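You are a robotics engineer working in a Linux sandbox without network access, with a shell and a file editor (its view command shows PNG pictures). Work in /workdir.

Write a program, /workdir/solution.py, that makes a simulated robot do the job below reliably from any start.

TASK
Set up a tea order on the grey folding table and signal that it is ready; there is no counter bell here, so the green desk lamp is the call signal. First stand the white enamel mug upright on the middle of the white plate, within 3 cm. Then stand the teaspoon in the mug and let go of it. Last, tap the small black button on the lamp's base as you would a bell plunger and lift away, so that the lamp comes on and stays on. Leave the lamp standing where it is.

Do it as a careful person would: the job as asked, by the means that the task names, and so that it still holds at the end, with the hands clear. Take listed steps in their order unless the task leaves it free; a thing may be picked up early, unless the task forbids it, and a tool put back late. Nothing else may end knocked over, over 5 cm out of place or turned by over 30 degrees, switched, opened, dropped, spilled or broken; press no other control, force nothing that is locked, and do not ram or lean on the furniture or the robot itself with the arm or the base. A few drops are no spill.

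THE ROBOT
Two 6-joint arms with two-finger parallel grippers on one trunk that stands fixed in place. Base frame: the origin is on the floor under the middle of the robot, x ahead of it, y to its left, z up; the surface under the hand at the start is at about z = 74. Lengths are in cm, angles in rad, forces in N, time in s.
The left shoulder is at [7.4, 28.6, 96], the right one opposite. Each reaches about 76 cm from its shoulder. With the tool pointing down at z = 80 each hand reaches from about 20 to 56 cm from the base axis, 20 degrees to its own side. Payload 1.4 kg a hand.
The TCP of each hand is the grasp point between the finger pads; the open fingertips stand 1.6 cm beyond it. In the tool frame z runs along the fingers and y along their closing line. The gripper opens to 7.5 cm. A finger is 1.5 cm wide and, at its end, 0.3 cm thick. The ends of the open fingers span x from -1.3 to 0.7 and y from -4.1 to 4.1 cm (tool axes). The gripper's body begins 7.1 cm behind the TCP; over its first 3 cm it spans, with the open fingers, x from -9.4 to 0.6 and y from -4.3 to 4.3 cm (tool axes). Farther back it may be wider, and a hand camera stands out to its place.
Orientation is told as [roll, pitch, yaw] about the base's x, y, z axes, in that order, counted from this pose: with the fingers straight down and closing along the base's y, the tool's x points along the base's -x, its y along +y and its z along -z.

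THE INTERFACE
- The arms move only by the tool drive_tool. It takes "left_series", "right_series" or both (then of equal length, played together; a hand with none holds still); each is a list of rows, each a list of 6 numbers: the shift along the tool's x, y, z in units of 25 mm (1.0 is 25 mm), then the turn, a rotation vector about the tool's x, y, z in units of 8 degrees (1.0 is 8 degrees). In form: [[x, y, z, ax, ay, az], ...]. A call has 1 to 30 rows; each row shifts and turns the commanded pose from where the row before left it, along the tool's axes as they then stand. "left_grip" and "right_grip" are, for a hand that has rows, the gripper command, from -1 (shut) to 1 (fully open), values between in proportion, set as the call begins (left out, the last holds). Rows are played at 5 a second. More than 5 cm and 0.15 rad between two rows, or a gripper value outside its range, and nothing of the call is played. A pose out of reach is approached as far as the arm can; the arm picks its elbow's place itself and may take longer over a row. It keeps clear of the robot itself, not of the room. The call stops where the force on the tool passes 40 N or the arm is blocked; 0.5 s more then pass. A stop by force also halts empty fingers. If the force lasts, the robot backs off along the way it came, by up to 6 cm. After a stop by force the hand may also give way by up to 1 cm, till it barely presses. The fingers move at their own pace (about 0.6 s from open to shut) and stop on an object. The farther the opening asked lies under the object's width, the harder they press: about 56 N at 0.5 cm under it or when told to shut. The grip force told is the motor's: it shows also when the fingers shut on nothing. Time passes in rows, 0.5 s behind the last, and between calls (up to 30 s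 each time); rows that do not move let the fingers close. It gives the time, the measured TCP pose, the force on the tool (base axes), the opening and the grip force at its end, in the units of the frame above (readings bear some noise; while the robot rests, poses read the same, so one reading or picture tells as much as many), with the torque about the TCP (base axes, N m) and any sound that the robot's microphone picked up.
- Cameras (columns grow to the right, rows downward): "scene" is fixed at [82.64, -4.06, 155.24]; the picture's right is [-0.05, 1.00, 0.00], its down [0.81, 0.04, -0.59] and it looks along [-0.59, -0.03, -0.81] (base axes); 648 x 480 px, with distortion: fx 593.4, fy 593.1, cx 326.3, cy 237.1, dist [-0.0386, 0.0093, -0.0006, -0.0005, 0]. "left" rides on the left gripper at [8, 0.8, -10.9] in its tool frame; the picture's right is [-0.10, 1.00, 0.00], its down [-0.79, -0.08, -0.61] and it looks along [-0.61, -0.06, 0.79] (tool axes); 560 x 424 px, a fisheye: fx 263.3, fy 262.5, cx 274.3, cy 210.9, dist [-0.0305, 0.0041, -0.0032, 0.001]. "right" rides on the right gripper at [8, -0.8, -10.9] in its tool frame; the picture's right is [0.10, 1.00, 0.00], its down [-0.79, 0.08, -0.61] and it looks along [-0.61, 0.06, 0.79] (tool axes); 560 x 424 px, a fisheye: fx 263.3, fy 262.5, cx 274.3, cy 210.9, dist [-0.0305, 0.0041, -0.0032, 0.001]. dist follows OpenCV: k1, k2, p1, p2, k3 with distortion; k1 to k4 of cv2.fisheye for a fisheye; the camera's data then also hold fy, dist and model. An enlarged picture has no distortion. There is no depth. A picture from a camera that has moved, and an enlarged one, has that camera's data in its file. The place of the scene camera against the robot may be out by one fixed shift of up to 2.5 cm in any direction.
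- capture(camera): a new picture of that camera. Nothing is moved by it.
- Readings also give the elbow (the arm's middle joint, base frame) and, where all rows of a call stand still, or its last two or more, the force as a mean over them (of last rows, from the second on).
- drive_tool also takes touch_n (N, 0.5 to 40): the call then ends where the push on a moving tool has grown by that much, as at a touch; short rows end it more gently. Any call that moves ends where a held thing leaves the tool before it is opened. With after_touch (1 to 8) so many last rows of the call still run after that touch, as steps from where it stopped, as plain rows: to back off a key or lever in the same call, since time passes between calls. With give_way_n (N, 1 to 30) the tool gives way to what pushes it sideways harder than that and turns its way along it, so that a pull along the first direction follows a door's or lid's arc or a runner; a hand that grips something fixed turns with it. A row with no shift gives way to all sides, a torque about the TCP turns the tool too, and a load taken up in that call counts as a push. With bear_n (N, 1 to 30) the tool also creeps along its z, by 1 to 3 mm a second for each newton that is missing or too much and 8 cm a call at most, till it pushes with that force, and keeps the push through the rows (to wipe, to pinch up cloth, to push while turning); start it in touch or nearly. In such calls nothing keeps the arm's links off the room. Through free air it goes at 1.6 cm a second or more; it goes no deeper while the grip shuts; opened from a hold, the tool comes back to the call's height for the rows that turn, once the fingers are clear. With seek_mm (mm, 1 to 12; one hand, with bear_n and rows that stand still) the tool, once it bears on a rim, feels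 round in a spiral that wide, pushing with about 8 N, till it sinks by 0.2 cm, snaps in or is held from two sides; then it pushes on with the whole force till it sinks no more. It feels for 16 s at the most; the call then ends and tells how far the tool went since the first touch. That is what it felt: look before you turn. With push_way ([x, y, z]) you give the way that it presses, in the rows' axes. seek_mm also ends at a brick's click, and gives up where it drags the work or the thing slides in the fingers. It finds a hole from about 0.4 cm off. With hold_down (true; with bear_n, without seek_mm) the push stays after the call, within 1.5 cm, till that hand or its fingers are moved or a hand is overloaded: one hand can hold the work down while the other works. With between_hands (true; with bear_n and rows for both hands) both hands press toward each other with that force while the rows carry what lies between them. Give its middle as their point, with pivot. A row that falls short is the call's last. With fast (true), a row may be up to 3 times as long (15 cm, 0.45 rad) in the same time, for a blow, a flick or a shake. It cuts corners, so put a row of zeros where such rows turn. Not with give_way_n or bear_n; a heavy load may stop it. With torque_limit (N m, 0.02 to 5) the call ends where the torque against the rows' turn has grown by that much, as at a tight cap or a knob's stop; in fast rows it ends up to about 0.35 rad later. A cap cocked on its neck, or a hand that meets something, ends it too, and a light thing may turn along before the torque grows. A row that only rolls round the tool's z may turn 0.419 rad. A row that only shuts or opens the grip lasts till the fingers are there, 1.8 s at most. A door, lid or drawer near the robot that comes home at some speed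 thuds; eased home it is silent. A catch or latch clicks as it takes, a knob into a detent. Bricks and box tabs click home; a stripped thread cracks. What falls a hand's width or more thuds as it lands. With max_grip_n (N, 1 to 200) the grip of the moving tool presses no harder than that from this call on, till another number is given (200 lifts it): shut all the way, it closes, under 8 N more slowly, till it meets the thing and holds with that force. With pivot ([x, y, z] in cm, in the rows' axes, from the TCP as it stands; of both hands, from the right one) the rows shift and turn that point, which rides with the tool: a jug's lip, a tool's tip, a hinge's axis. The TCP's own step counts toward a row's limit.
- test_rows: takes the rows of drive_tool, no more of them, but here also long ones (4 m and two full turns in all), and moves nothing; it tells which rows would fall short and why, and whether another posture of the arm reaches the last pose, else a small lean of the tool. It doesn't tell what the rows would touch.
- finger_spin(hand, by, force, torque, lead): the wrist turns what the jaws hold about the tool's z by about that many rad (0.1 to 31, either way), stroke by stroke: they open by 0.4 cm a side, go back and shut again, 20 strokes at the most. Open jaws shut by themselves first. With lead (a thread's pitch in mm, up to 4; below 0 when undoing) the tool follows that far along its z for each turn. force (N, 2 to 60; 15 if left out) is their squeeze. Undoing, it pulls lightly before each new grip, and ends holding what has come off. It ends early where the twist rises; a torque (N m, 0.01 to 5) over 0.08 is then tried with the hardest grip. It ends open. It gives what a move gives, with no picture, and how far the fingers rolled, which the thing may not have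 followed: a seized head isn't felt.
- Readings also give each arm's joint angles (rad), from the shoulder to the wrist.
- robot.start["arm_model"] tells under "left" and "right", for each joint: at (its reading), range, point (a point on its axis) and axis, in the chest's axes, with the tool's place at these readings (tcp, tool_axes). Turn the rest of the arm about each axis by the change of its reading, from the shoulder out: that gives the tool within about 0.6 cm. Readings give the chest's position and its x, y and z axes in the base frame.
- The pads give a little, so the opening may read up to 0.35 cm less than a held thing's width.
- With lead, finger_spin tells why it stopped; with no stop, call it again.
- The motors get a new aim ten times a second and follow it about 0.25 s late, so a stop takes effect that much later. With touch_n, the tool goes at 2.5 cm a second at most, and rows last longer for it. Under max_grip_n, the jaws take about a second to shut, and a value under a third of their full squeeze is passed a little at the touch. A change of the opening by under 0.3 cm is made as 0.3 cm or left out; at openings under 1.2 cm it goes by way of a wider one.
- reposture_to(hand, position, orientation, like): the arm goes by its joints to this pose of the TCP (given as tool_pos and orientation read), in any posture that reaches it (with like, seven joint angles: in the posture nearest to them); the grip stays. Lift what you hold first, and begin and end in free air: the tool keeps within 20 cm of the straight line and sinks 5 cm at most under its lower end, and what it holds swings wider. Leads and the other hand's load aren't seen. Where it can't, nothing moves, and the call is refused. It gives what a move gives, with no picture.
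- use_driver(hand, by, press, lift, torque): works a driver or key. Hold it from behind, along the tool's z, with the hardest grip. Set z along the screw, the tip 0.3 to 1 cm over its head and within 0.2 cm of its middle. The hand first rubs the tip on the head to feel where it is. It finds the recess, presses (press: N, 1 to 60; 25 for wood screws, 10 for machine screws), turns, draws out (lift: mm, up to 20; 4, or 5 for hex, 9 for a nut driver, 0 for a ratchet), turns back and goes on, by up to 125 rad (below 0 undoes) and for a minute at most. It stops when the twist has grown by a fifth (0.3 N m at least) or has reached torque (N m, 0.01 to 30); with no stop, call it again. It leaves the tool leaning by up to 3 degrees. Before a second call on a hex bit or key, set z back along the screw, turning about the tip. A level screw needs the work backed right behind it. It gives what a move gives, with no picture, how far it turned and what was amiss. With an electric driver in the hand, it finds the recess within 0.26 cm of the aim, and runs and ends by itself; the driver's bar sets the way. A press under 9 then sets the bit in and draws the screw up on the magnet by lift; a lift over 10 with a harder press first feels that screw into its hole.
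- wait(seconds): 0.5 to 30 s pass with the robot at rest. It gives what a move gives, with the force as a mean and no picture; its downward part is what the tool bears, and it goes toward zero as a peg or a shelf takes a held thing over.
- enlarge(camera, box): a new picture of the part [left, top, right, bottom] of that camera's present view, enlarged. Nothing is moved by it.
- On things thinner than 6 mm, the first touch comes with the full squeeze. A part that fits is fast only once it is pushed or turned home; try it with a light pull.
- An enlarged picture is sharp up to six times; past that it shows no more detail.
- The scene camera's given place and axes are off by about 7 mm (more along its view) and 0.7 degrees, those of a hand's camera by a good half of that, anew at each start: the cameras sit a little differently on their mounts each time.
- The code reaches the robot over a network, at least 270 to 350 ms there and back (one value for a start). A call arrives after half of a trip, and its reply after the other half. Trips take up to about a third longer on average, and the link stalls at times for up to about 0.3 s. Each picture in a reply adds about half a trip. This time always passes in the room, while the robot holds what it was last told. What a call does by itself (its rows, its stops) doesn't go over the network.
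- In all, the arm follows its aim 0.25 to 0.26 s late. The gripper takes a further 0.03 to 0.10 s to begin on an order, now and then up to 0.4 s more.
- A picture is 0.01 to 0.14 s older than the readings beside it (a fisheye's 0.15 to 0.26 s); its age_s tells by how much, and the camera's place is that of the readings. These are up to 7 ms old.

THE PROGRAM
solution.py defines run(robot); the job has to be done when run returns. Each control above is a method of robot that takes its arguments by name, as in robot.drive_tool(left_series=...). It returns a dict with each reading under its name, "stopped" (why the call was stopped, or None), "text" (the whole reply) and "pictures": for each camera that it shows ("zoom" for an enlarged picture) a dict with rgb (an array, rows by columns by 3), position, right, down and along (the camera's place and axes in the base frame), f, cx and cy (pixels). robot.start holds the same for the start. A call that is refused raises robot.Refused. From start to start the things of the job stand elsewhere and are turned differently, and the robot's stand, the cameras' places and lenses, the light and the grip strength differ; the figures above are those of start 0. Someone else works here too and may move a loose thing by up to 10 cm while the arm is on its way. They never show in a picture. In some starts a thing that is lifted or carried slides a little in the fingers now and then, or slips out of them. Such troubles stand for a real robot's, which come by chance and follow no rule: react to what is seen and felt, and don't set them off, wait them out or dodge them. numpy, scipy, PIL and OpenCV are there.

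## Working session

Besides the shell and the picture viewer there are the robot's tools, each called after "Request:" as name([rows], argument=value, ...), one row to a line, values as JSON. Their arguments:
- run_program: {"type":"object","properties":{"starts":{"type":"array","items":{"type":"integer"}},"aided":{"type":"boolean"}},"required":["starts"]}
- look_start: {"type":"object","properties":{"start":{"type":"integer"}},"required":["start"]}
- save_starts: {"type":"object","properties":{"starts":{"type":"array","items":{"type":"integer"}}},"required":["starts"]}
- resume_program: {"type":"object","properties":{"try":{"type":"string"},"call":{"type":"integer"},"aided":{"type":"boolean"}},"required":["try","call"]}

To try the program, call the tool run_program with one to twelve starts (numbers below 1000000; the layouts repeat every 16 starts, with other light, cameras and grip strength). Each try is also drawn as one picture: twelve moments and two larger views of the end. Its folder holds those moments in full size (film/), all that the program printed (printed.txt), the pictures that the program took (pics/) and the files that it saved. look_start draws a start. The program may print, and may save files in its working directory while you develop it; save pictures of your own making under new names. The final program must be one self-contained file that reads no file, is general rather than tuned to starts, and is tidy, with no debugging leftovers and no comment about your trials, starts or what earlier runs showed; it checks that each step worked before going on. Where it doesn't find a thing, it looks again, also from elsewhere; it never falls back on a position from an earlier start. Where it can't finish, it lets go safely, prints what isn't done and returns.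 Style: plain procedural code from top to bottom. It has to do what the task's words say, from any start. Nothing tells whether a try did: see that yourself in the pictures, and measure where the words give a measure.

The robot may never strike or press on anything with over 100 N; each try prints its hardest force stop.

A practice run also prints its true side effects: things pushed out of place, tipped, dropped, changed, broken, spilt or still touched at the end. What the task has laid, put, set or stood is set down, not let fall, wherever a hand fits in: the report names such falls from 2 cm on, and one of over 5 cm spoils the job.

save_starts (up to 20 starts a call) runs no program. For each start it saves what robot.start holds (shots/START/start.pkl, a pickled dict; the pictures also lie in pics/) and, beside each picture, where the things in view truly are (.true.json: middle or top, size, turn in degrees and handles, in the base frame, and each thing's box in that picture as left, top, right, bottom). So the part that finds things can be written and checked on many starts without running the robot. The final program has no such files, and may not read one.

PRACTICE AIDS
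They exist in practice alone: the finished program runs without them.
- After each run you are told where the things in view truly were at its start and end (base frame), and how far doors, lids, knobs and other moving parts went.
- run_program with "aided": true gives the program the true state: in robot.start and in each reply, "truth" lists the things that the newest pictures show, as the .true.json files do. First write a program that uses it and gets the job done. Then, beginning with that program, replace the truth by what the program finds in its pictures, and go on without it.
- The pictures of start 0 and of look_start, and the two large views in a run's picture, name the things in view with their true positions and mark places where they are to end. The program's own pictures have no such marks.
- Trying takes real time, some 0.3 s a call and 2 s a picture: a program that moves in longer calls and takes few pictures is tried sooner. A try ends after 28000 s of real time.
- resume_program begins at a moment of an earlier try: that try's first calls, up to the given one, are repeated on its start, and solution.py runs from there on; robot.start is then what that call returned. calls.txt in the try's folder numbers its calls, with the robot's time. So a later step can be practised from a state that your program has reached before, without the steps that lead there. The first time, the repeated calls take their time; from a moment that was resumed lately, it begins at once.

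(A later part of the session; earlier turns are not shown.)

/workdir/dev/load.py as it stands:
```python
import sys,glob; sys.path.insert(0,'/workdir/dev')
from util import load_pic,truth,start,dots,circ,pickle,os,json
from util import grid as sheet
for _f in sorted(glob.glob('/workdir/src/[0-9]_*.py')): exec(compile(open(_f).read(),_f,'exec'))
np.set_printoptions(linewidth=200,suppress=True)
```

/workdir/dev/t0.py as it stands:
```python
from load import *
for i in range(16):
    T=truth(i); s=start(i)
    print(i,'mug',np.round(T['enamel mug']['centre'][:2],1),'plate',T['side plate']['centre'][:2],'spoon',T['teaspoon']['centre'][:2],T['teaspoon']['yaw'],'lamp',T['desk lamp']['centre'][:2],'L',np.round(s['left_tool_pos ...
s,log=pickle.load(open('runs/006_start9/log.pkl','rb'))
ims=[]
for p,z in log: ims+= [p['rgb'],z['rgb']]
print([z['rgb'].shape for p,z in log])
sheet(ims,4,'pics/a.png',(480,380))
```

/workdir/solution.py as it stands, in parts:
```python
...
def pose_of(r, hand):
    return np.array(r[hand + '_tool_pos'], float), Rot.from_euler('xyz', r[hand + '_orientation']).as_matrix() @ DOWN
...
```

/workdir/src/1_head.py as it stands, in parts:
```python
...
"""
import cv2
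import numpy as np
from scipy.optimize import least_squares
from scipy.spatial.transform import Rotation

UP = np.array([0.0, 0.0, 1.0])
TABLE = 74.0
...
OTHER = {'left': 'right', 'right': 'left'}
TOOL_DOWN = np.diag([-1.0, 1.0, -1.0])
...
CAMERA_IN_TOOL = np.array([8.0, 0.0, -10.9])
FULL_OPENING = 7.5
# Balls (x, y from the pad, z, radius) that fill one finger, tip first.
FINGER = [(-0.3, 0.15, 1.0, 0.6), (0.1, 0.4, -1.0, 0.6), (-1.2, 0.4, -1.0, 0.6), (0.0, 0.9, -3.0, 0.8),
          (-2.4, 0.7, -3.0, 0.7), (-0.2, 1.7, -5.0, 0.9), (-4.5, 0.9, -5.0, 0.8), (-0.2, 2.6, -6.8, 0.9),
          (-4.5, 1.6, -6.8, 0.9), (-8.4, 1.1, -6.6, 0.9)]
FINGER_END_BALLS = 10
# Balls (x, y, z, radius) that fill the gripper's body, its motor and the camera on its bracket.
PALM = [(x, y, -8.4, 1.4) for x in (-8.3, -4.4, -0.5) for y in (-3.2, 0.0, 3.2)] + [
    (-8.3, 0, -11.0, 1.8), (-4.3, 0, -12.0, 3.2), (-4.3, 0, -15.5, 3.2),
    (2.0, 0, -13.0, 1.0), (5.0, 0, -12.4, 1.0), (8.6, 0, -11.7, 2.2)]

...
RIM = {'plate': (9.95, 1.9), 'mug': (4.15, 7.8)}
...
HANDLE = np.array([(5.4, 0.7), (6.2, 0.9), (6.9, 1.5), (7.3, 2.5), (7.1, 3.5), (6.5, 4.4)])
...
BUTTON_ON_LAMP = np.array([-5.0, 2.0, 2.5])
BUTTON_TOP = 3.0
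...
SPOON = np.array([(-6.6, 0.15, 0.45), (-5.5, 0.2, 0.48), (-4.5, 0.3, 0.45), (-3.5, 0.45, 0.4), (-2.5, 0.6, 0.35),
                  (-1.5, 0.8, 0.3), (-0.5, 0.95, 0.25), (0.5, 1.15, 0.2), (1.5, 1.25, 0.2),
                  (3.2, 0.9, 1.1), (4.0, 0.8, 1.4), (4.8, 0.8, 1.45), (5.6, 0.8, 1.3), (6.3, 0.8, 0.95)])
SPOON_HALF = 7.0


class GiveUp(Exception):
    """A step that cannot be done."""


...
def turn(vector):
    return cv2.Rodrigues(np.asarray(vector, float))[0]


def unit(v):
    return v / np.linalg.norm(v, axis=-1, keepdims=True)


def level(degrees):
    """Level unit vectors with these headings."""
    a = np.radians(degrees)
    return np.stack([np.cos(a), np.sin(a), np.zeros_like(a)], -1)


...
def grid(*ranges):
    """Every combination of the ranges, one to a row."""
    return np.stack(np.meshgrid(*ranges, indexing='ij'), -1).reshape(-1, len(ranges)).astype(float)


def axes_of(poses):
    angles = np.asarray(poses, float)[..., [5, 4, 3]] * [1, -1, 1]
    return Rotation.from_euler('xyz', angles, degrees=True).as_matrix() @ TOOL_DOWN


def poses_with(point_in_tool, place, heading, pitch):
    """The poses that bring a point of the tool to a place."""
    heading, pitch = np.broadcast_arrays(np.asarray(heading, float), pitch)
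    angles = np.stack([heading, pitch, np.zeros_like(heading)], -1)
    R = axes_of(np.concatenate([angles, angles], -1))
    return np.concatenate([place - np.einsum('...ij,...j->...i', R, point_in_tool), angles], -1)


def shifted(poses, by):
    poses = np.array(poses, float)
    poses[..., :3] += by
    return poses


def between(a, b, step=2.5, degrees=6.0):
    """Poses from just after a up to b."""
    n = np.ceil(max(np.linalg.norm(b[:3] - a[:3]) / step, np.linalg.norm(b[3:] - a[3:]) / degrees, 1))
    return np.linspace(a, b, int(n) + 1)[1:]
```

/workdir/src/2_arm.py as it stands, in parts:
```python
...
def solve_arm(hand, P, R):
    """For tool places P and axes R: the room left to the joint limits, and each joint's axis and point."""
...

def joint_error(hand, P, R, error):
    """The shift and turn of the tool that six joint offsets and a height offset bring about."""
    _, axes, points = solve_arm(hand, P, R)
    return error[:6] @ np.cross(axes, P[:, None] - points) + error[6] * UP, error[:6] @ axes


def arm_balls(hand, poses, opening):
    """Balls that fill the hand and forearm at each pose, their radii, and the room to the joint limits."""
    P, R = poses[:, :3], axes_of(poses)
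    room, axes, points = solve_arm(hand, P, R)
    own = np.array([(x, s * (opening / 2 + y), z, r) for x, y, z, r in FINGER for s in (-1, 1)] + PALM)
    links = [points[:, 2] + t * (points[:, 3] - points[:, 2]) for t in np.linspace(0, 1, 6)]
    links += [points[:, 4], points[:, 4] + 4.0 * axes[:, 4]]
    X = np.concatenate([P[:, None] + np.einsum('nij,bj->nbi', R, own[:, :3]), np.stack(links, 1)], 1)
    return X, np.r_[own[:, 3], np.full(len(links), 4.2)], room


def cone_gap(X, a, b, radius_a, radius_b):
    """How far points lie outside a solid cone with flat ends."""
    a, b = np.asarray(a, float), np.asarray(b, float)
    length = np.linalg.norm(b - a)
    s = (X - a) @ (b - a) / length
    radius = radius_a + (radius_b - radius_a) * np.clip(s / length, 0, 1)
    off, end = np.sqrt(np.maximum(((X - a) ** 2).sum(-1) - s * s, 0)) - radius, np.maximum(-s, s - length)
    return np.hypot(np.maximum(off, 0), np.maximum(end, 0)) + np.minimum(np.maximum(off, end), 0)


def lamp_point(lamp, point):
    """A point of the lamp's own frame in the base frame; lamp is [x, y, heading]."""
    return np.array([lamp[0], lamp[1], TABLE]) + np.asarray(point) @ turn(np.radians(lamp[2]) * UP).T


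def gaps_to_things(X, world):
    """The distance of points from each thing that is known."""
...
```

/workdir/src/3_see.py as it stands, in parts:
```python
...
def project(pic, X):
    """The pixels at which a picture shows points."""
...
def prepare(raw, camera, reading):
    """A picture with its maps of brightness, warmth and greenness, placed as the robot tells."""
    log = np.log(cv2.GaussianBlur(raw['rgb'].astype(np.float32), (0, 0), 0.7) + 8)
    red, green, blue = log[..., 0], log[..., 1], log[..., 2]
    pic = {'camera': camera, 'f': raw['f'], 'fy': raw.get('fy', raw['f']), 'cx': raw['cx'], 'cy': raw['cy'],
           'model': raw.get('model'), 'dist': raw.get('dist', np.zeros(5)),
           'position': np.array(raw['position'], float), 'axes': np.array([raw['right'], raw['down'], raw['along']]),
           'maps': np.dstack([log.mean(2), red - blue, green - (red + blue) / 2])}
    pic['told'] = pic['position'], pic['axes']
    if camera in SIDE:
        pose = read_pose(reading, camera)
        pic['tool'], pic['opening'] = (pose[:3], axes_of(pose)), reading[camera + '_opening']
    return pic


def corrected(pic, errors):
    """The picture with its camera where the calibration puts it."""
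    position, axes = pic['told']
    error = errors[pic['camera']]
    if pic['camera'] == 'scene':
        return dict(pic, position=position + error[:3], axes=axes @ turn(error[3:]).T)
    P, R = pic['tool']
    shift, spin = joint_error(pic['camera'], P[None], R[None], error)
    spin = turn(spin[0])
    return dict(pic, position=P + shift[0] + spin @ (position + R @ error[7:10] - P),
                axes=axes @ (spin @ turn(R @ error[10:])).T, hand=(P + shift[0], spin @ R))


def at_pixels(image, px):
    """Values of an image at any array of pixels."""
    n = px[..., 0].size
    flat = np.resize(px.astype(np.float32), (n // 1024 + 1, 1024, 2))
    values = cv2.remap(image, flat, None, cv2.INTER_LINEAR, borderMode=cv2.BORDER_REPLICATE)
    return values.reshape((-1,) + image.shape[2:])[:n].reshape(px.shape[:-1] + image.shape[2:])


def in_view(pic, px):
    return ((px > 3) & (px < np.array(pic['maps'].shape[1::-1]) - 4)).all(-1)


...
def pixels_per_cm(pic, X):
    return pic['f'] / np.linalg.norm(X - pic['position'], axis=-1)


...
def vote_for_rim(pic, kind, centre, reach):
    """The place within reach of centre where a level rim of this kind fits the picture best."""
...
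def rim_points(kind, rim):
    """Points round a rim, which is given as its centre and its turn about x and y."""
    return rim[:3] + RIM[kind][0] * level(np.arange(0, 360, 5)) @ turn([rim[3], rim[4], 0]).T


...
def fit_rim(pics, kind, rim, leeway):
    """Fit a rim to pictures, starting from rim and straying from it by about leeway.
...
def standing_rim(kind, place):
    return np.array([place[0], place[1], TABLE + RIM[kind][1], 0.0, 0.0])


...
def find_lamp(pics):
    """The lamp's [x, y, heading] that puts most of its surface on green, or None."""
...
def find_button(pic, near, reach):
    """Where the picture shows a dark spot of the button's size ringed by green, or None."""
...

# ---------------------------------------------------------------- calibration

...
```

View /workdir/pics/a.png

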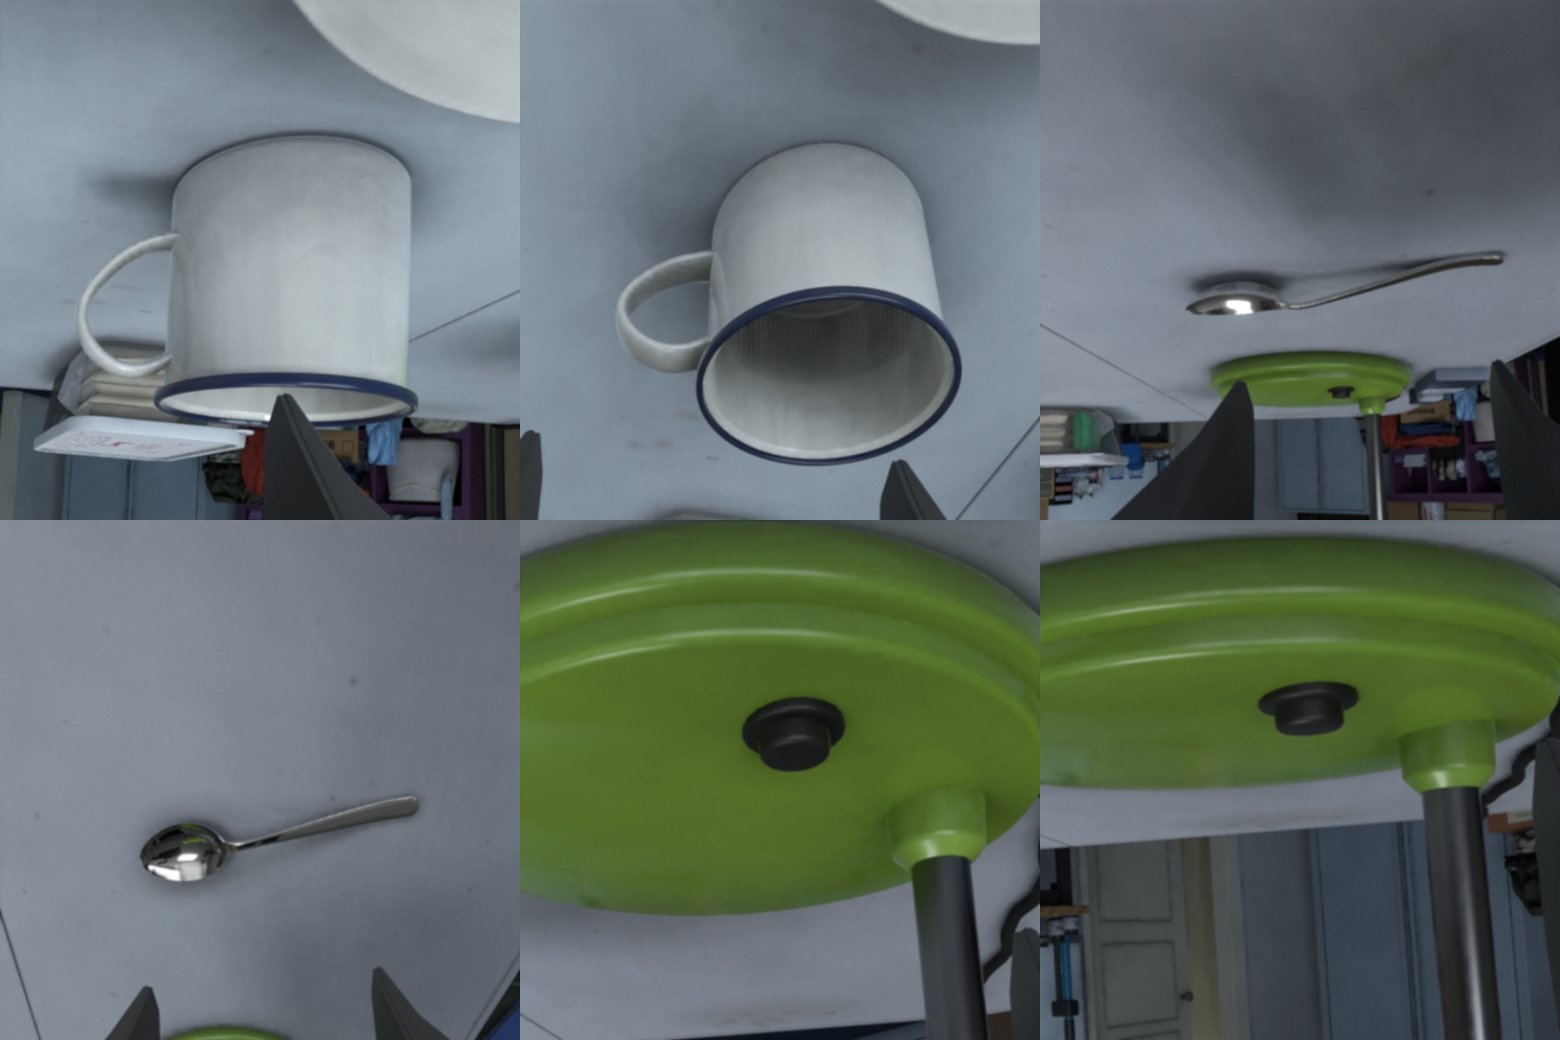

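```bash
cd /workdir; python3 dev/t0.py; cat dev/arm.py | sed -n 1,200p | grep -n "def clearance" 
```

```text
0 mug [ 54.6 -19.2] plate [34.6, -20.0] spoon [23.9, 15.1] -93.0 lamp [59.2, 10.3] L [ 27.   6. 101.] R [ 34. -25. 101.] cam [ 83.  -4. 155.]
1 mug [56.9 -6. ] plate [32.6, 5.2] spoon [32.4, 24.4] 2.0 lamp [59.2, 20.3] L [ 31.  24. 101.] R [ 29. -43. 101.] cam [ 66. -70. 139.]
2 mug [ 50.8 -10.4] plate [31.9, -2.9] spoon [30.8, 26.8] 140.0 lamp [54.2, 15.3] L [ 28.  18. 101.] R [ 28. -44. 101.] cam [ 69. -37. 164.]
3 mug [64.5 -7.4] plate [44.8, -12.8] spoon [36.1, 5.5] 46.0 lamp [59.2, 15.3] L [ 26.   8. 101.] R [ 30. -15. 101.] cam [ 58. -64. 135.]
4 mug [ 63. -23.] plate [35.7, -10.0] spoon [45.7, 19.8] -110.0 lamp [64.2, 15.3] L [ 27.   7. 101.] R [ 25. -48. 101.] cam [ 56. -65. 155.]
5 mug [ 60.8 -20. ] plate [43.5, -15.4] spoon [30.7, 25.4] 55.0 lamp [59.2, 15.3] L [ 26.   8. 101.] R [ 25. -47. 101.] cam [ 78. -70. 140.]
6 mug [61.3 -4.9] plate [35.9, -16.4] spoon [30.2, 21.9] -119.0 lamp [59.2, 10.3] L [ 26.   9. 101.] R [ 30. -15. 102.] cam [ 72. -48. 145.]
7 mug [ 54.8 -17.2] plate [34.8, -8.0] spoon [39.8, 20.3] -158.0 lamp [59.2, 20.3] L [ 26.   9. 101.] R [ 26. -46. 101.] cam [ 74. -54. 156.]
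8 mug [ 55.9 -14.2] plate [36.6, -3.0] spoon [31.3, 25.5] 30.0 lamp [59.2, 15.3] L [ 28.  17. 101.] R [ 27. -45. 101.] cam [ 99.  17. 144.]
9 mug [ 58.1 -14.2] plate [39.7, -11.1] spoon [41.9, 15.6] -72.0 lamp [64.2, 15.3] L [ 26.   9. 101.] R [ 26. -47. 101.] cam [ 61. -75. 143.]
10 mug [ 57.5 -21.8] plate [33.3, -12.5] spoon [41.3, 16.4] -93.0 lamp [59.2, 10.3] L [ 27.   5. 101.] R [ 24. -49. 101.] cam [ 83.  56. 178.]
11 mug [ 59.3 -16. ] plate [40.2, -6.5] spoon [41.8, 15.5] -7.0 lamp [59.2, 20.3] L [ 31.  13. 101.] R [ 26. -47. 101.] cam [  5. -51. 161.]
12 mug [59.9 -5.4] plate [33.2, -13.5] spoon [38.3, 17.9] 91.0 lamp [59.2, 10.3] L [ 30.  15. 101.] R [ 30. -15. 101.] cam [ 57. -56. 144.]
13 mug [69.7 -7.8] plate [47.7, -17.2] spoon [46.6, 10.4] -119.0 lamp [64.2, 15.3] L [ 26.   8. 101.] R [ 26. -47. 103.] cam [ 25.  49. 141.]
14 mug [60.6 -6. ] plate [34.9, -7.9] spoon [45.8, 13.8] 98.0 lamp [59.2, 10.3] L [ 29.  16. 101.] R [ 30. -14. 101.] cam [ 71. -33. 153.]
15 mug [ 52.9 -17. ] plate [33.3, -0.7] spoon [34.0, 28.1] -174.0 lamp [59.2, 20.3] L [ 28.  17. 101.] R [ 27. -45. 101.] cam [ 66.  36. 159.]
[(560, 560, 3), (560, 560, 3), (560, 560, 3), (560, 560, 3), (560, 560, 3), (560, 560, 3)]
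70:def clearance(hand, P, R, opening, world, touch=(), detail=False):
```

```bash
cd /workdir; df -h . | tail -1; ls runs/006_start9/pics | head -12; head -c 900 runs/006_start9/calls.txt; python3 - <<'E'
import pickle
s,log=pickle.load(open('runs/005_start2/log.pkl','rb'))
print([k for k in log[3][1]]); print({k:v for k,v in log[3][2].items() if k!='rgb'}); print(log[3][1]['text'][:900])
E
rm dev/calib_obs.pkl
```

```text
/dev/vda        252G  1.7G   80G   3% /
000_left.json
000_left.png
000_right.json
000_right.png
000_scene.json
000_scene.png
008_right.json
008_right.png
009_zoom.json
009_zoom.png
013_right.json
013_right.png
1 2.5 s drive_tool
2 3.8 s wait
3 7.2 s drive_tool
4 8.6 s wait
5 10.2 s drive_tool
6 11.5 s wait
7 11.8 s capture
8 12.3 s enlarge
9 14.1 s drive_tool
10 15.4 s wait
11 15.7 s capture
12 16.2 s enlarge
13 18.9 s drive_tool
14 20.3 s wait
15 20.6 s capture
16 21.1 s enlarge
17 23.4 s drive_tool
18 24.7 s wait
19 25.0 s capture
20 25.5 s enlarge
21 27.9 s drive_tool
22 29.2 s wait
23 29.5 s capture
24 29.9 s enlarge
25 31.5 s drive_tool
26 32.8 s wait
27 33.1 s capture
28 33.5 s enlarge
['stopped', 'text', 't', 'left_tool_pos', 'left_orientation', 'left_contact_force', 'left_mean force', 'left_wrist_torque', 'left_opening', 'left_finger_force', 'left_joint angles', 'left_elbow', 'right_tool_pos', 'right_orientation', 'right_contact_force', 'right_mean force', 'right_wrist_torque', 'right_opening', 'right_finger_force', 'right_joint angles', 'right_elbow', 'chest position', 'chest axes', 'truth', 'pictures']
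{'position': array([ 21.  , -11.96,  99.83]), 'right': array([-0.4615,  0.887 ,  0.0147]), 'down': array([0.6108, 0.3058, 0.7304]), 'along': array([ 0.6434,  0.3461, -0.6829]), 'f': 263.3, 'cx': 274.3, 'cy': 210.9, 'fy': 262.5, 'dist': array([-0.0305,  0.0041, -0.0032,  0.001 ]), 'model': 'fisheye', 'age_s': 0.215}
t: 18.0
left_tool_pos: [29.54, -7.34, 90.36]
left_orientation: [-0.002, -0.162, 0.576]
left_contact_force: [-3.0, 4.9, -1.6]
left_mean force: [-3.17, 4.96, -1.09]
left_wrist_torque: [0.03, -0.05, -0.02]
left_opening: 0.0
left_finger_force: 39.2
left_joint angles: [0.97, 0.695, 0.0, 1.171, 1.271, 1.733, 1.545]
left_elbow: [16.69, 14.41, 116.3]
right_tool_pos: [29.98, -40.11, 97.85]
right_orientation: [0.0, -0.168, 0.0]
right_contact_force: [1.0, -1.3, -1.1]
right_mean force: [0.6, -0.95, 0.34]
right_wrist_torque: [-0.03, 0.0, 0.07]
right_opening: 7.51
right_finger_force: 0.0
right_joint angles: [-0.377, -0.035, 0.0, 1.85, 1.171, 1.508, -0.374]
right_elbow: [7.01, -30.41, 122.42]
chest position: [-0.01, 0.01, 96.02]
chest axes: [[1.0, 0.0, 0.0], [0.0, 1.0, 0.0], [0.0, 0.0, 1.0]]
```

```bash
cd /workdir; python3 - <<'E'
import re
p='src/2_arm.py'; s=open(p).read()
old=s[s.index('def joint_error'):s.index('def arm_balls')]
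new='''def joint_levers(hand, P, R):
    """How an offset in each joint, and one in the arm's height, shifts and turns the tool."""
    _, axes, points = solve_arm(hand, P, R)
    levers = np.concatenate([np.cross(axes, P[:, None] - points), axes], 2)
    return np.concatenate([levers, np.broadcast_to([0, 0, 1, 0, 0, 0], (len(P), 1, 6))], 1)


'''
s=s.replace(old,new)
old=s[s.index('def arm_balls'):s.index('def cone_gap')]
new='''def arm_balls(hand, poses, opening, load=()):
    """Balls that fill the hand, its load and the forearm at each pose, their radii, and the joints' room."""
    P, R = poses[:, :3], axes_of(poses)
    room, axes, points = solve_arm(hand, P, R)
    own = np.array([(x, s * (opening / 2 + y), z, r) for x, y, z, r in FINGER for s in (-1, 1)] + PALM + list(load))
    links = [points[:, 2] + t * (points[:, 3] - points[:, 2]) for t in np.linspace(0, 1, 6)]
    links += [points[:, 4], points[:, 4] + 4.0 * axes[:, 4]]
    X = np.concatenate([P[:, None] + np.einsum('nij,bj->nbi', R, own[:, :3]), np.stack(links, 1)], 1)
    return X, np.r_[own[:, 3], np.full(len(links), 4.2)], room


'''
s=s.replace(old,new)
open(p,'w').write(s)

p='src/3_see.py'; s=open(p).read()
s=s.replace("""        pic['tool'], pic['opening'] = (pose[:3], axes_of(pose)), reading[camera + '_opening']
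""","""        pic['tool'], pic['opening'] = (pose[:3], axes_of(pose)), reading[camera + '_opening']
        pic['levers'] = joint_levers(camera, pose[None, :3], axes_of(pose[None]))[0]
""")
s=s.replace("""    shift, spin = joint_error(pic['camera'], P[None], R[None], error)
    spin = turn(spin[0])
    return dict(pic, position=P + shift[0] + spin @ (position + R @ error[7:10] - P),
                axes=axes @ (spin @ turn(R @ error[10:])).T, hand=(P + shift[0], spin @ R))
""","""    off = error[:7] @ pic['levers']
    spin = turn(off[3:])
    return dict(pic, position=P + off[:3] + spin @ (position + R @ error[7:10] - P),
                axes=axes @ (spin @ turn(R @ error[10:])).T, hand=(P + off[:3], spin @ R))
""")
s=s[:s.index('# ---------------------------------------------------------------- calibration')]
s+='''# ---------------------------------------------------------------- the mug's handle and the teaspoon

def stands_out(pic, on, one_side, other_side):
    """How much points differ from their two sides, in brightness (with its sign) and warmth, and if they show."""
    px = project(pic, np.stack([on, one_side, other_side]))
    on, a, b = at_pixels(pic['maps'], px)
    apart = np.sign(on - a) * np.minimum(np.abs(on - a), np.abs(on - b)) * ((on - a) * (on - b) > 0)
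    return apart, in_view(pic, px).all(0) & (np.abs(on[..., 2]) < 0.3)


def find_handle(pics, mug):
    """The heading of the mug's handle, and how clearly it shows."""
    headings = np.arange(-180, 180, 3.0)
    X = mug + HANDLE[:, :1] * level(headings)[:, None] - HANDLE[:, 1:] * UP
    across = 1.2 * level(headings + 90)[:, None]
    score = 0
    for pic in pics:
        apart, shows = stands_out(pic, X, X + across, X - across)
        score += (np.clip(apart[..., 0] / 0.25 + apart[..., 1] / 0.1, 0, 1) * shows).mean(1)
    score = sum(np.roll(score, k) for k in range(-2, 3)) / 5
    return headings[score.argmax()], score.max()


def spoon_scores(pics, centres, along, face):
    """How well spoons with these middles, directions and upper sides show in each picture."""
    spine = centres[:, None] + SPOON[:, :1] * along[:, None] + (SPOON[:, 1:2] - SPOON_MIDDLE) * face[:, None]
    bowl = SPOON[:, 0] > 2
    scores = []
    for pic in pics:
        sight = unit(spine - pic['position'])
        across = unit(np.cross(sight, along[:, None]))
        width = SPOON[:, 2] * np.abs((across * np.cross(face, along)[:, None]).sum(-1))
        width = np.maximum(width, 0.3 * SPOON[:, 2])[..., None]
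        side = (width + np.maximum(0.3, 2.5 / pixels_per_cm(pic, spine))[..., None]) * across
        on = spine + np.array([-0.6, 0, 0.6])[:, None, None, None] * width * across
        apart, shows = stands_out(pic, on, on * 0 + spine + side, on * 0 + spine - side)
        clear = (np.clip(np.abs(apart[..., 0]) / 0.5 + np.maximum(apart[..., 1], 0) / 0.15, 0, 1) * shows).mean(0)
        scores.append(np.sqrt(clear[:, bowl].mean(1) * clear[:, ~bowl].mean(1)))
    return np.array(scores)
'''
open(p,'w').write(s)
p='src/1_head.py'; s=open(p).read()
s=s.replace("SPOON_HALF = 7.0\n","SPOON_HALF = 7.0\nSPOON_MIDDLE = 0.7\n")
s=s.replace("FULL_OPENING = 7.5\n","""FULL_OPENING = 7.5
REST = {'left': np.array([30.0, 35, 98, 0, 10, 0]), 'right': np.array([30.0, -40, 98, 0, 10, 0])}
# Poses from which each hand's camera takes in the table.
LOOKOUTS = {'right': [(32, -22, 96, 0, 8, 0), (40, -26, 94, 55, 15, 0), (40, -2, 97, -45, 10, 0), (30, -12, 92, 15, 28, 0)],
            'left': [(33, 16, 96, -10, 0, 0), (40, 20, 92, 10, 10, 0), (35, -6, 97, 30, 15, 0), (38, 14, 95, -55, 18, 0)]}
# Likely sizes of what is calibrated. An arm: six joint offsets, its height, the shift and turn of its camera.
ERROR_SIZES = {'left': np.repeat([0.04, 0.3, 0.35, 0.007], [6, 1, 3, 3]),
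               'right': np.repeat([0.04, 0.3, 0.35, 0.007], [6, 1, 3, 3]),
               'scene': np.repeat([1.5, 0.015], 3)}
""")
s=s.replace('''def poses_with(''','''def pose_of(P, R):
    roll, pitch, yaw = Rotation.from_matrix(R @ TOOL_DOWN).as_euler('xyz', degrees=True)
    return np.r_[P, yaw, -pitch, roll]


def read_pose(reading, hand):
    roll, pitch, yaw = np.degrees(reading[hand + '_orientation'])
    return np.r_[reading[hand + '_tool_pos'], yaw, -pitch, roll]


def poses_with(''')
open(p,'w').write(s)
E
cat > src/4_calib.py <<'E'
# ---------------------------------------------------------------- calibration
# A sight is a picture with points of a landmark (or of the hand itself), the pixels at which they show,
# and the direction in which each pixel counts.

def add_sight(job, pic, mark, points, pixels, across):
    job['sights'].append((dict(pic, maps=None), mark, points, pixels, across))


def add_point_sight(job, pic, mark, point, pixel):
    add_sight(job, pic, mark, np.array([point, point]), np.array([pixel, pixel]), np.eye(2))


def add_rim_sight(job, pic, mark, kind, edges):
    which, pixels, across = (part[::3] for part in edges)
    add_sight(job, pic, mark, rim_points(kind, standing_rim(kind, (0, 0)))[which], pixels, 0.6 * across)


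def add_fingertip_sights(job, pic):
    """Sight the tips of open fingers, where they stand dark against something light."""
    P, R = pic['tool']
    for side in (-1, 1):
        tip = np.array([0.5, side * (pic['opening'] / 2 + 0.25), 1.5])
        u, v = project(corrected(pic, {pic['camera']: np.zeros(13)}), P + R @ tip).astype(int)
        patch = pic['maps'][v - 26:v + 50, u - 30:u + 31, 0]
        dark, light = np.percentile(patch[-12:], 15), np.median(patch[:16])
        finger = cv2.morphologyEx((patch < (dark + light) / 2).astype(np.uint8), cv2.MORPH_OPEN, np.ones((3, 3)))
        labels = cv2.connectedComponents(finger)[1]
        k = np.bincount(labels[-1], finger[-1]).argmax()
        rows, columns = np.nonzero(labels == k)
        end = rows <= rows.min() + 2
        if light - dark > 0.4 and k > 0 and rows.min() > 0 and end.sum() <= 24:
            add_point_sight(job, pic, None, tip, (u - 30 + columns[end].mean(), v - 26 + rows.min()))


def calibrate(job, loss='cauchy'):
    """Adjust the errors of arms and cameras, and the landmarks' places, so that all sights agree."""
    sizes = np.concatenate(list(ERROR_SIZES.values()))

    def unpack(x):
        return dict(zip(ERROR_SIZES, np.split(x[:len(sizes)] * sizes, [13, 26]))), x[len(sizes):].reshape(-1, 2)

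    def misfits(x):
        errors, marks = unpack(x)
        parts = [0.5 * x[:len(sizes)].repeat(4), (marks - job['marks']).ravel() / 20]
        for pic, mark, points, pixels, across in job['sights']:
            pic = corrected(pic, errors)
            X = pic['hand'][0] + points @ pic['hand'][1].T if mark is None else points + np.r_[marks[mark], 0]
            parts.append(((project(pic, X) - pixels) * across).sum(1))
        return np.concatenate(parts)

    x = np.r_[np.concatenate(list(job['errors'].values())) / sizes, job['marks'].ravel()]
    job['errors'], job['marks'] = unpack(least_squares(misfits, x, loss=loss, f_scale=1.5, ftol=1e-3, max_nfev=25).x)


def new_mark(job, place):
    job['marks'] = np.vstack([job['marks'], place[:2]])
    return len(job['marks']) - 1
E
cat > src/5_move.py <<'E'
# ---------------------------------------------------------------- moving

def where(job, hand):
    """The hand's true pose."""
    pose = read_pose(job['reading'], hand)
    off = job['errors'][hand][:7] @ joint_levers(hand, pose[None, :3], axes_of(pose[None]))[0]
    return pose_of(pose[:3] + off[:3], turn(off[3:]) @ axes_of(pose))


def opening_of(job, hand):
    return job['reading'][hand + '_opening']


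def rows_through(job, hand, poses):
    """The rows that take a hand from where it is through true poses."""
    P, R = poses[:, :3], axes_of(poses)
    for _ in range(3):
        off = job['errors'][hand][:7] @ joint_levers(hand, P, R)
        P, R = poses[:, :3] - off[:, :3], Rotation.from_rotvec(-off[:, 3:]).as_matrix() @ axes_of(poses)
    now = read_pose(job['reading'], hand)
    P, R = np.vstack([now[:3], P]), np.concatenate([axes_of(now)[None], R])
    shifts = np.einsum('nij,ni->nj', R[:-1], np.diff(P, axis=0))
    turns = Rotation.from_matrix(R[:-1].transpose(0, 2, 1) @ R[1:]).as_rotvec(degrees=True)
    return np.c_[shifts / 2.5, turns / 8].tolist()


def play(job, hand, rows, opening=None, **options):
    """Play rows, with the fingers at an opening if one is given. Tells why they were stopped, if they were."""
    if opening is not None:
        options[hand + '_grip'] = float(2 * opening / FULL_OPENING - 1)
    for i in range(0, len(rows), 30):
        job['reading'] = job['robot'].drive_tool(**{hand + '_series': rows[i:i + 30]}, **options)
        if job['reading']['stopped']:
            return job['reading']['stopped']
    return None


def chain(stops, step=2.5):
    """Poses along straight legs from the first stop through the others."""
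    return np.vstack([between(a, b, step) for a, b in zip(stops, stops[1:])])


def move(job, hand, *stops, step=2.5, **options):
    """Go straight from stop to stop."""
    rows = rows_through(job, hand, chain([where(job, hand), *stops], step))
    return play(job, hand, rows + [STILL], **options)


def set_fingers(job, hand, opening):
    play(job, hand, [STILL] * 4, opening)


def settle(job, hand, goal, within=0.15):
    """Take up what the soft joints have left short of a pose."""
    for _ in range(3):
        if np.linalg.norm(where(job, hand)[:3] - goal[:3]) > within:
            move(job, hand, goal)


def gaps_along(job, hand, poses, opening, touching=()):
    """For each thing and pose: the gap to the arm and its load. The finger ends may touch the things named."""
    X, radii, room = arm_balls(hand, poses, opening, job['load'][hand])
    gaps = gaps_to_things(X, job['world'])
    for name in set(touching) & set(gaps):
        gaps[name][:, :FINGER_END_BALLS] = np.inf
    other = OTHER[hand]
    Y, sizes, _ = arm_balls(other, where(job, other)[None], opening_of(job, other), job['load'][other])
    gaps['other arm'] = (cdist(X.reshape(-1, 3), Y[0]) - sizes).min(1).reshape(X.shape[:2]) - 2.0
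    return np.array([(gap - radii).min(1) for gap in gaps.values()] + [40 * (room - 0.04)])


def travel(job, hand, goal, opening=None, margin=3.0):
    """Go to a pose by the shortest way that keeps clear of things and within the joints' range."""
    start, goal = where(job, hand), np.asarray(goal, float)
    width = max(opening_of(job, hand), opening or 0)
    ends = gaps_along(job, hand, np.array([start, goal]), width).min(1)
    wanted = np.minimum(margin, ends - 0.2 * np.abs(ends) - 0.1)
    detours = grid([0, -6, -12, 6], [0, -8, 8], [0, 5, 10, 16])
    ways = [[start, goal]] + [[start, shifted((start + goal) / 2, by), goal] for by in detours[1:]]
    ways += [[start, shifted(start, by), shifted(goal, by), goal] for by in detours[1:]]
    ways += [[start, shifted(start, by), goal] for by in detours[1:]]
    ways += [[start, shifted(goal, by), goal] for by in detours[1:]]
    ways.sort(key=lambda way: np.linalg.norm(np.diff(way, axis=0)[:, :3], axis=1).sum())
    best, least = None, np.inf
    for way in ways:
        short = (wanted - gaps_along(job, hand, chain(way, 2.0), width).min(1)).max()
        if short < least:
            best, least = way, short
        if least <= 0:
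            break
    if least > 1.0:
        raise Setback('the %s hand has no clear way' % hand)
    stopped = move(job, hand, *best[1:], opening=opening)
    if stopped:
        raise Setback('the %s hand was stopped: %s' % (hand, stopped))


def take(job, camera):
    job['reading'] = job['robot'].capture(camera=camera)
    return corrected(prepare(job['reading']['pictures'][camera], camera, job['reading']), job['errors'])
E
python3 - <<'E'
p='/workdir/src/1_head.py'; s=open(p).read()
s=s.replace("from scipy.spatial.transform import Rotation","from scipy.spatial.distance import cdist\nfrom scipy.spatial.transform import Rotation")
s=s.replace('''class GiveUp(Exception):
    """A step that cannot be done."""''','''class Setback(Exception):
    """A step did not go as planned."""''')
s=s.replace("FULL_OPENING = 7.5\n","FULL_OPENING = 7.5\nSTILL = [0.0] * 6\n")
open(p,'w').write(s)
E
cat > src/6_survey.py <<'E'
# ---------------------------------------------------------------- finding things

def note_marks(job):
    """Bring the places of the plate, the mug and the button up to date with their landmarks."""
    heights = {'plate': RIM['plate'][1], 'mug': RIM['mug'][1], 'button': BUTTON_TOP}
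    for kind, mark in job['mark'].items():
        job['world'][kind] = np.r_[job['marks'][mark], TABLE + heights[kind]]


def sight_button(job, pic, reach):
    near = np.r_[job['world'].get('button', lamp_point(job['world']['lamp'], BUTTON_ON_LAMP))[:2], TABLE + BUTTON_ON_LAMP[2]]
    spot = find_button(pic, near, reach)
    if spot is not None:
        if 'button' not in job['mark']:
            job['mark']['button'] = new_mark(job, spot)
        add_point_sight(job, pic, job['mark']['button'], (0, 0, spot[2]), project(pic, spot))
    return spot is not None


def first_bearings(job, pics):
    """Find the plate and the mug in each picture by itself, and calibrate roughly on them."""
    for kind in RIM:
        found = []
        for pic in pics:
            start = vote_for_rim(pic, kind, standing_rim(kind, (50, 0))[:3], 34)
            rim, shares, edges = fit_rim([pic], kind, np.r_[start, 0, 0], np.array([3, 3, 2, 0.08, 0.08]))
            if shares[0] > 0.6:
                found.append((start, pic, edges[0]))
        if not found:
            raise Setback('the %s is not in sight' % kind)
        places = np.array([place for place, _, _ in found])
        near = cdist(places, places) < 7
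        agreed = near[near.sum(1).argmax()]
        job['mark'][kind] = new_mark(job, places[agreed].mean(0))
        for _, pic, edges in compress(found, agreed):
            add_rim_sight(job, pic, job['mark'][kind], kind, edges)
    calibrate(job, 'soft_l1')
    note_marks(job)


def survey(job):
    """Look over the table with both hands, place the things and calibrate arms and cameras."""
    world, start = job['world'], job['robot'].start
    pics = [prepare(raw, camera, start) for camera, raw in start['pictures'].items()]
    lamp = find_lamp(pics)
    if lamp is not None:
        world['lamp'] = lamp
    travel(job, 'left', REST['left'])
    for hand, lookouts in LOOKOUTS.items():
        for i, pose in enumerate(lookouts):
            travel(job, hand, pose, FULL_OPENING if i == 0 else 0.0)
            pics.append(take(job, hand))
        if hand == 'right':
            travel(job, hand, REST[hand])
            pics.append(take(job, 'scene'))
    bearings(job, pics)


def bearings(job, pics):
    world = job['world']
    first_bearings(job, pics)
    pics = [corrected(pic, job['errors']) for pic in pics]
    world['lamp'] = find_lamp(pics)
    job['sights'] = []
    for pic in pics:
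        for kind in RIM:
            rim, shares, edges = fit_rim([pic], kind, standing_rim(kind, world[kind]), np.array([1, 1, 0.7, 0.05, 0.05]))
            if shares[0] > 0.45:
                add_rim_sight(job, pic, job['mark'][kind], kind, edges[0])
        sight_button(job, pic, 3.5)
        if pic.get('opening', 0) > 7:
            add_fingertip_sights(job, pic)
    calibrate(job)
    note_marks(job)
    job['pics'] = pics
E
cat > src/9_run.py <<'E'
def new_job(robot):
    return {'robot': robot, 'reading': robot.start, 'world': {}, 'load': {'left': [], 'right': []},
            'errors': {name: 0 * sizes for name, sizes in ERROR_SIZES.items()},
            'sights': [], 'marks': np.zeros((0, 2)), 'mark': {}}


def run(robot):
    job = new_job(robot)
    survey(job)
E
sed -i 's/^import cv2$/from itertools import compress\n\nimport cv2/' src/1_head.py
cat > dev/tail.py <<'E'


# ======== development wrapper
import pickle as _pk, time as _tm, traceback as _tb
_LOG = []; _OUT = []; _JOB = []
def note(*a):
    _OUT.append('[%d] ' % len(_LOG) + ' '.join(str(np.round(x, 2).tolist()) if isinstance(x, (np.ndarray, float, np.floating)) else str(x) for x in a))
def _strip(r):
    r = dict(r)
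    if 'pictures' in r: r['pictures'] = {c: {k: v for k, v in p.items() if k != 'rgb'} for c, p in r['pictures'].items()}
    return r
class _Spy:
    def __init__(s, robot): s._r = robot; s.start = robot.start; s.Refused = robot.Refused
    def __getattr__(s, n):
        f = getattr(s._r, n)
        def g(**k):
            r = f(**k); _LOG.append((n, k, _strip(r)))
            if r.get('stopped'): note('STOP', r['stopped'])
            return r
        return g
def _trace(name):
    f = globals()[name]
    def g(*a, **k):
        t = _tm.process_time()
        try: r = f(*a, **k)
        except Exception as e:
            note(name, 'raised', repr(e)); raise
        note(name, [x for x in a if isinstance(x, str)], '%.1fs' % (_tm.process_time() - t), '->', *(r if isinstance(r, tuple) else [r])[:_TRACE[name]])
        return r
    globals()[name] = g
_new_job = new_job
def new_job(robot):
    j = _new_job(robot); _JOB.append(j); return j
_run = run
def run(robot):
    for n in _TRACE:
        if n in globals(): _trace(n)
    try: (globals().get('_probe') or _run)(_Spy(robot))
    except Exception: print(_tb.format_exc()[-900:])
    if _JOB:
        j = _JOB[0]; note('world', {k: np.round(v, 1).tolist() for k, v in j['world'].items()})
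        for k, v in j['errors'].items(): note(k, v / ERROR_SIZES[k])
    _pk.dump((_strip(robot.start), _LOG), open('log.pkl', 'wb')); open('notes.txt', 'w').write('\n'.join(_OUT) + '\n')
_TRACE = {'calibrate': 0, 'survey': 0}
E
cat > dev/build.py <<'E'
import glob,sys
parts=[open(f).read().rstrip('\n') for f in sorted(glob.glob('/workdir/src/[0-9]_*.py'))]
s='\n\n\n'.join(parts)+'\n'
if 'final' not in sys.argv:
    s+=open('/workdir/dev/tail.py').read()
    for a in sys.argv[1:]: s+='\n'+open(a).read()
compile(s,'solution.py','exec'); open('/workdir/solution.py','w').write(s); print(len(s.splitlines()),'lines')
E
cat > dev/p_touch.py <<'E'
def _probe(robot):
    job = new_job(robot); survey(job)
    T = {t['name']: t for t in robot.start['truth']}
    travel(job, 'left', [34, 20, 92, 0, 0, 0], 4.0); take(job, 'left')
    spots = [p for p in ([28, 12], [40, 28], [30, 28], [42, 8], [36, 18]) if 'teaspoon' in T and np.linalg.norm(np.subtract(p, T['teaspoon']['centre'][:2])) > 10.5 and np.linalg.norm(p - job['world']['plate'][:2]) > 15]
    for p, hd, pt in zip(spots[:2], (0, -50), (0, 25)):
        g = np.array([*p, 78.5, hd, pt, 0.]); travel(job, 'left', g, 3.0); settle(job, 'left', g)
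        for i in range(14):
            play(job, 'left', rows_through(job, 'left', shifted(where(job, 'left'), [0, 0, -0.35])[None]))
            r = job['reading']; note('down', where(job, 'left'), np.array(r['left_contact_force']))
            if r['left_contact_force'][2] > 18: break
        move(job, 'left', shifted(g, [0, 0, 1.])); note('up', where(job, 'left'))
        move(job, 'left', shifted(g, [0, 0, -0.5])); note('pre', where(job, 'left'), np.array(job['reading']['left_contact_force']))
        move(job, 'left', shifted(g, [0, 0, -4.5]), step=0.2, touch_n=5); note('touch', where(job, 'left'), np.array(job['reading']['left_contact_force']), job['reading']['text'][:200].split('\n')[0])
        play(job, 'left', [STILL] * 3); note('still', where(job, 'left'), np.array(job['reading']['left_contact_force']))
        move(job, 'left', g); note('back', where(job, 'left'), g)
        move(job, 'left', shifted(g, [0, 0, 8.]))
E
python3 dev/build.py dev/p_touch.py
```

```text
776 lines
```

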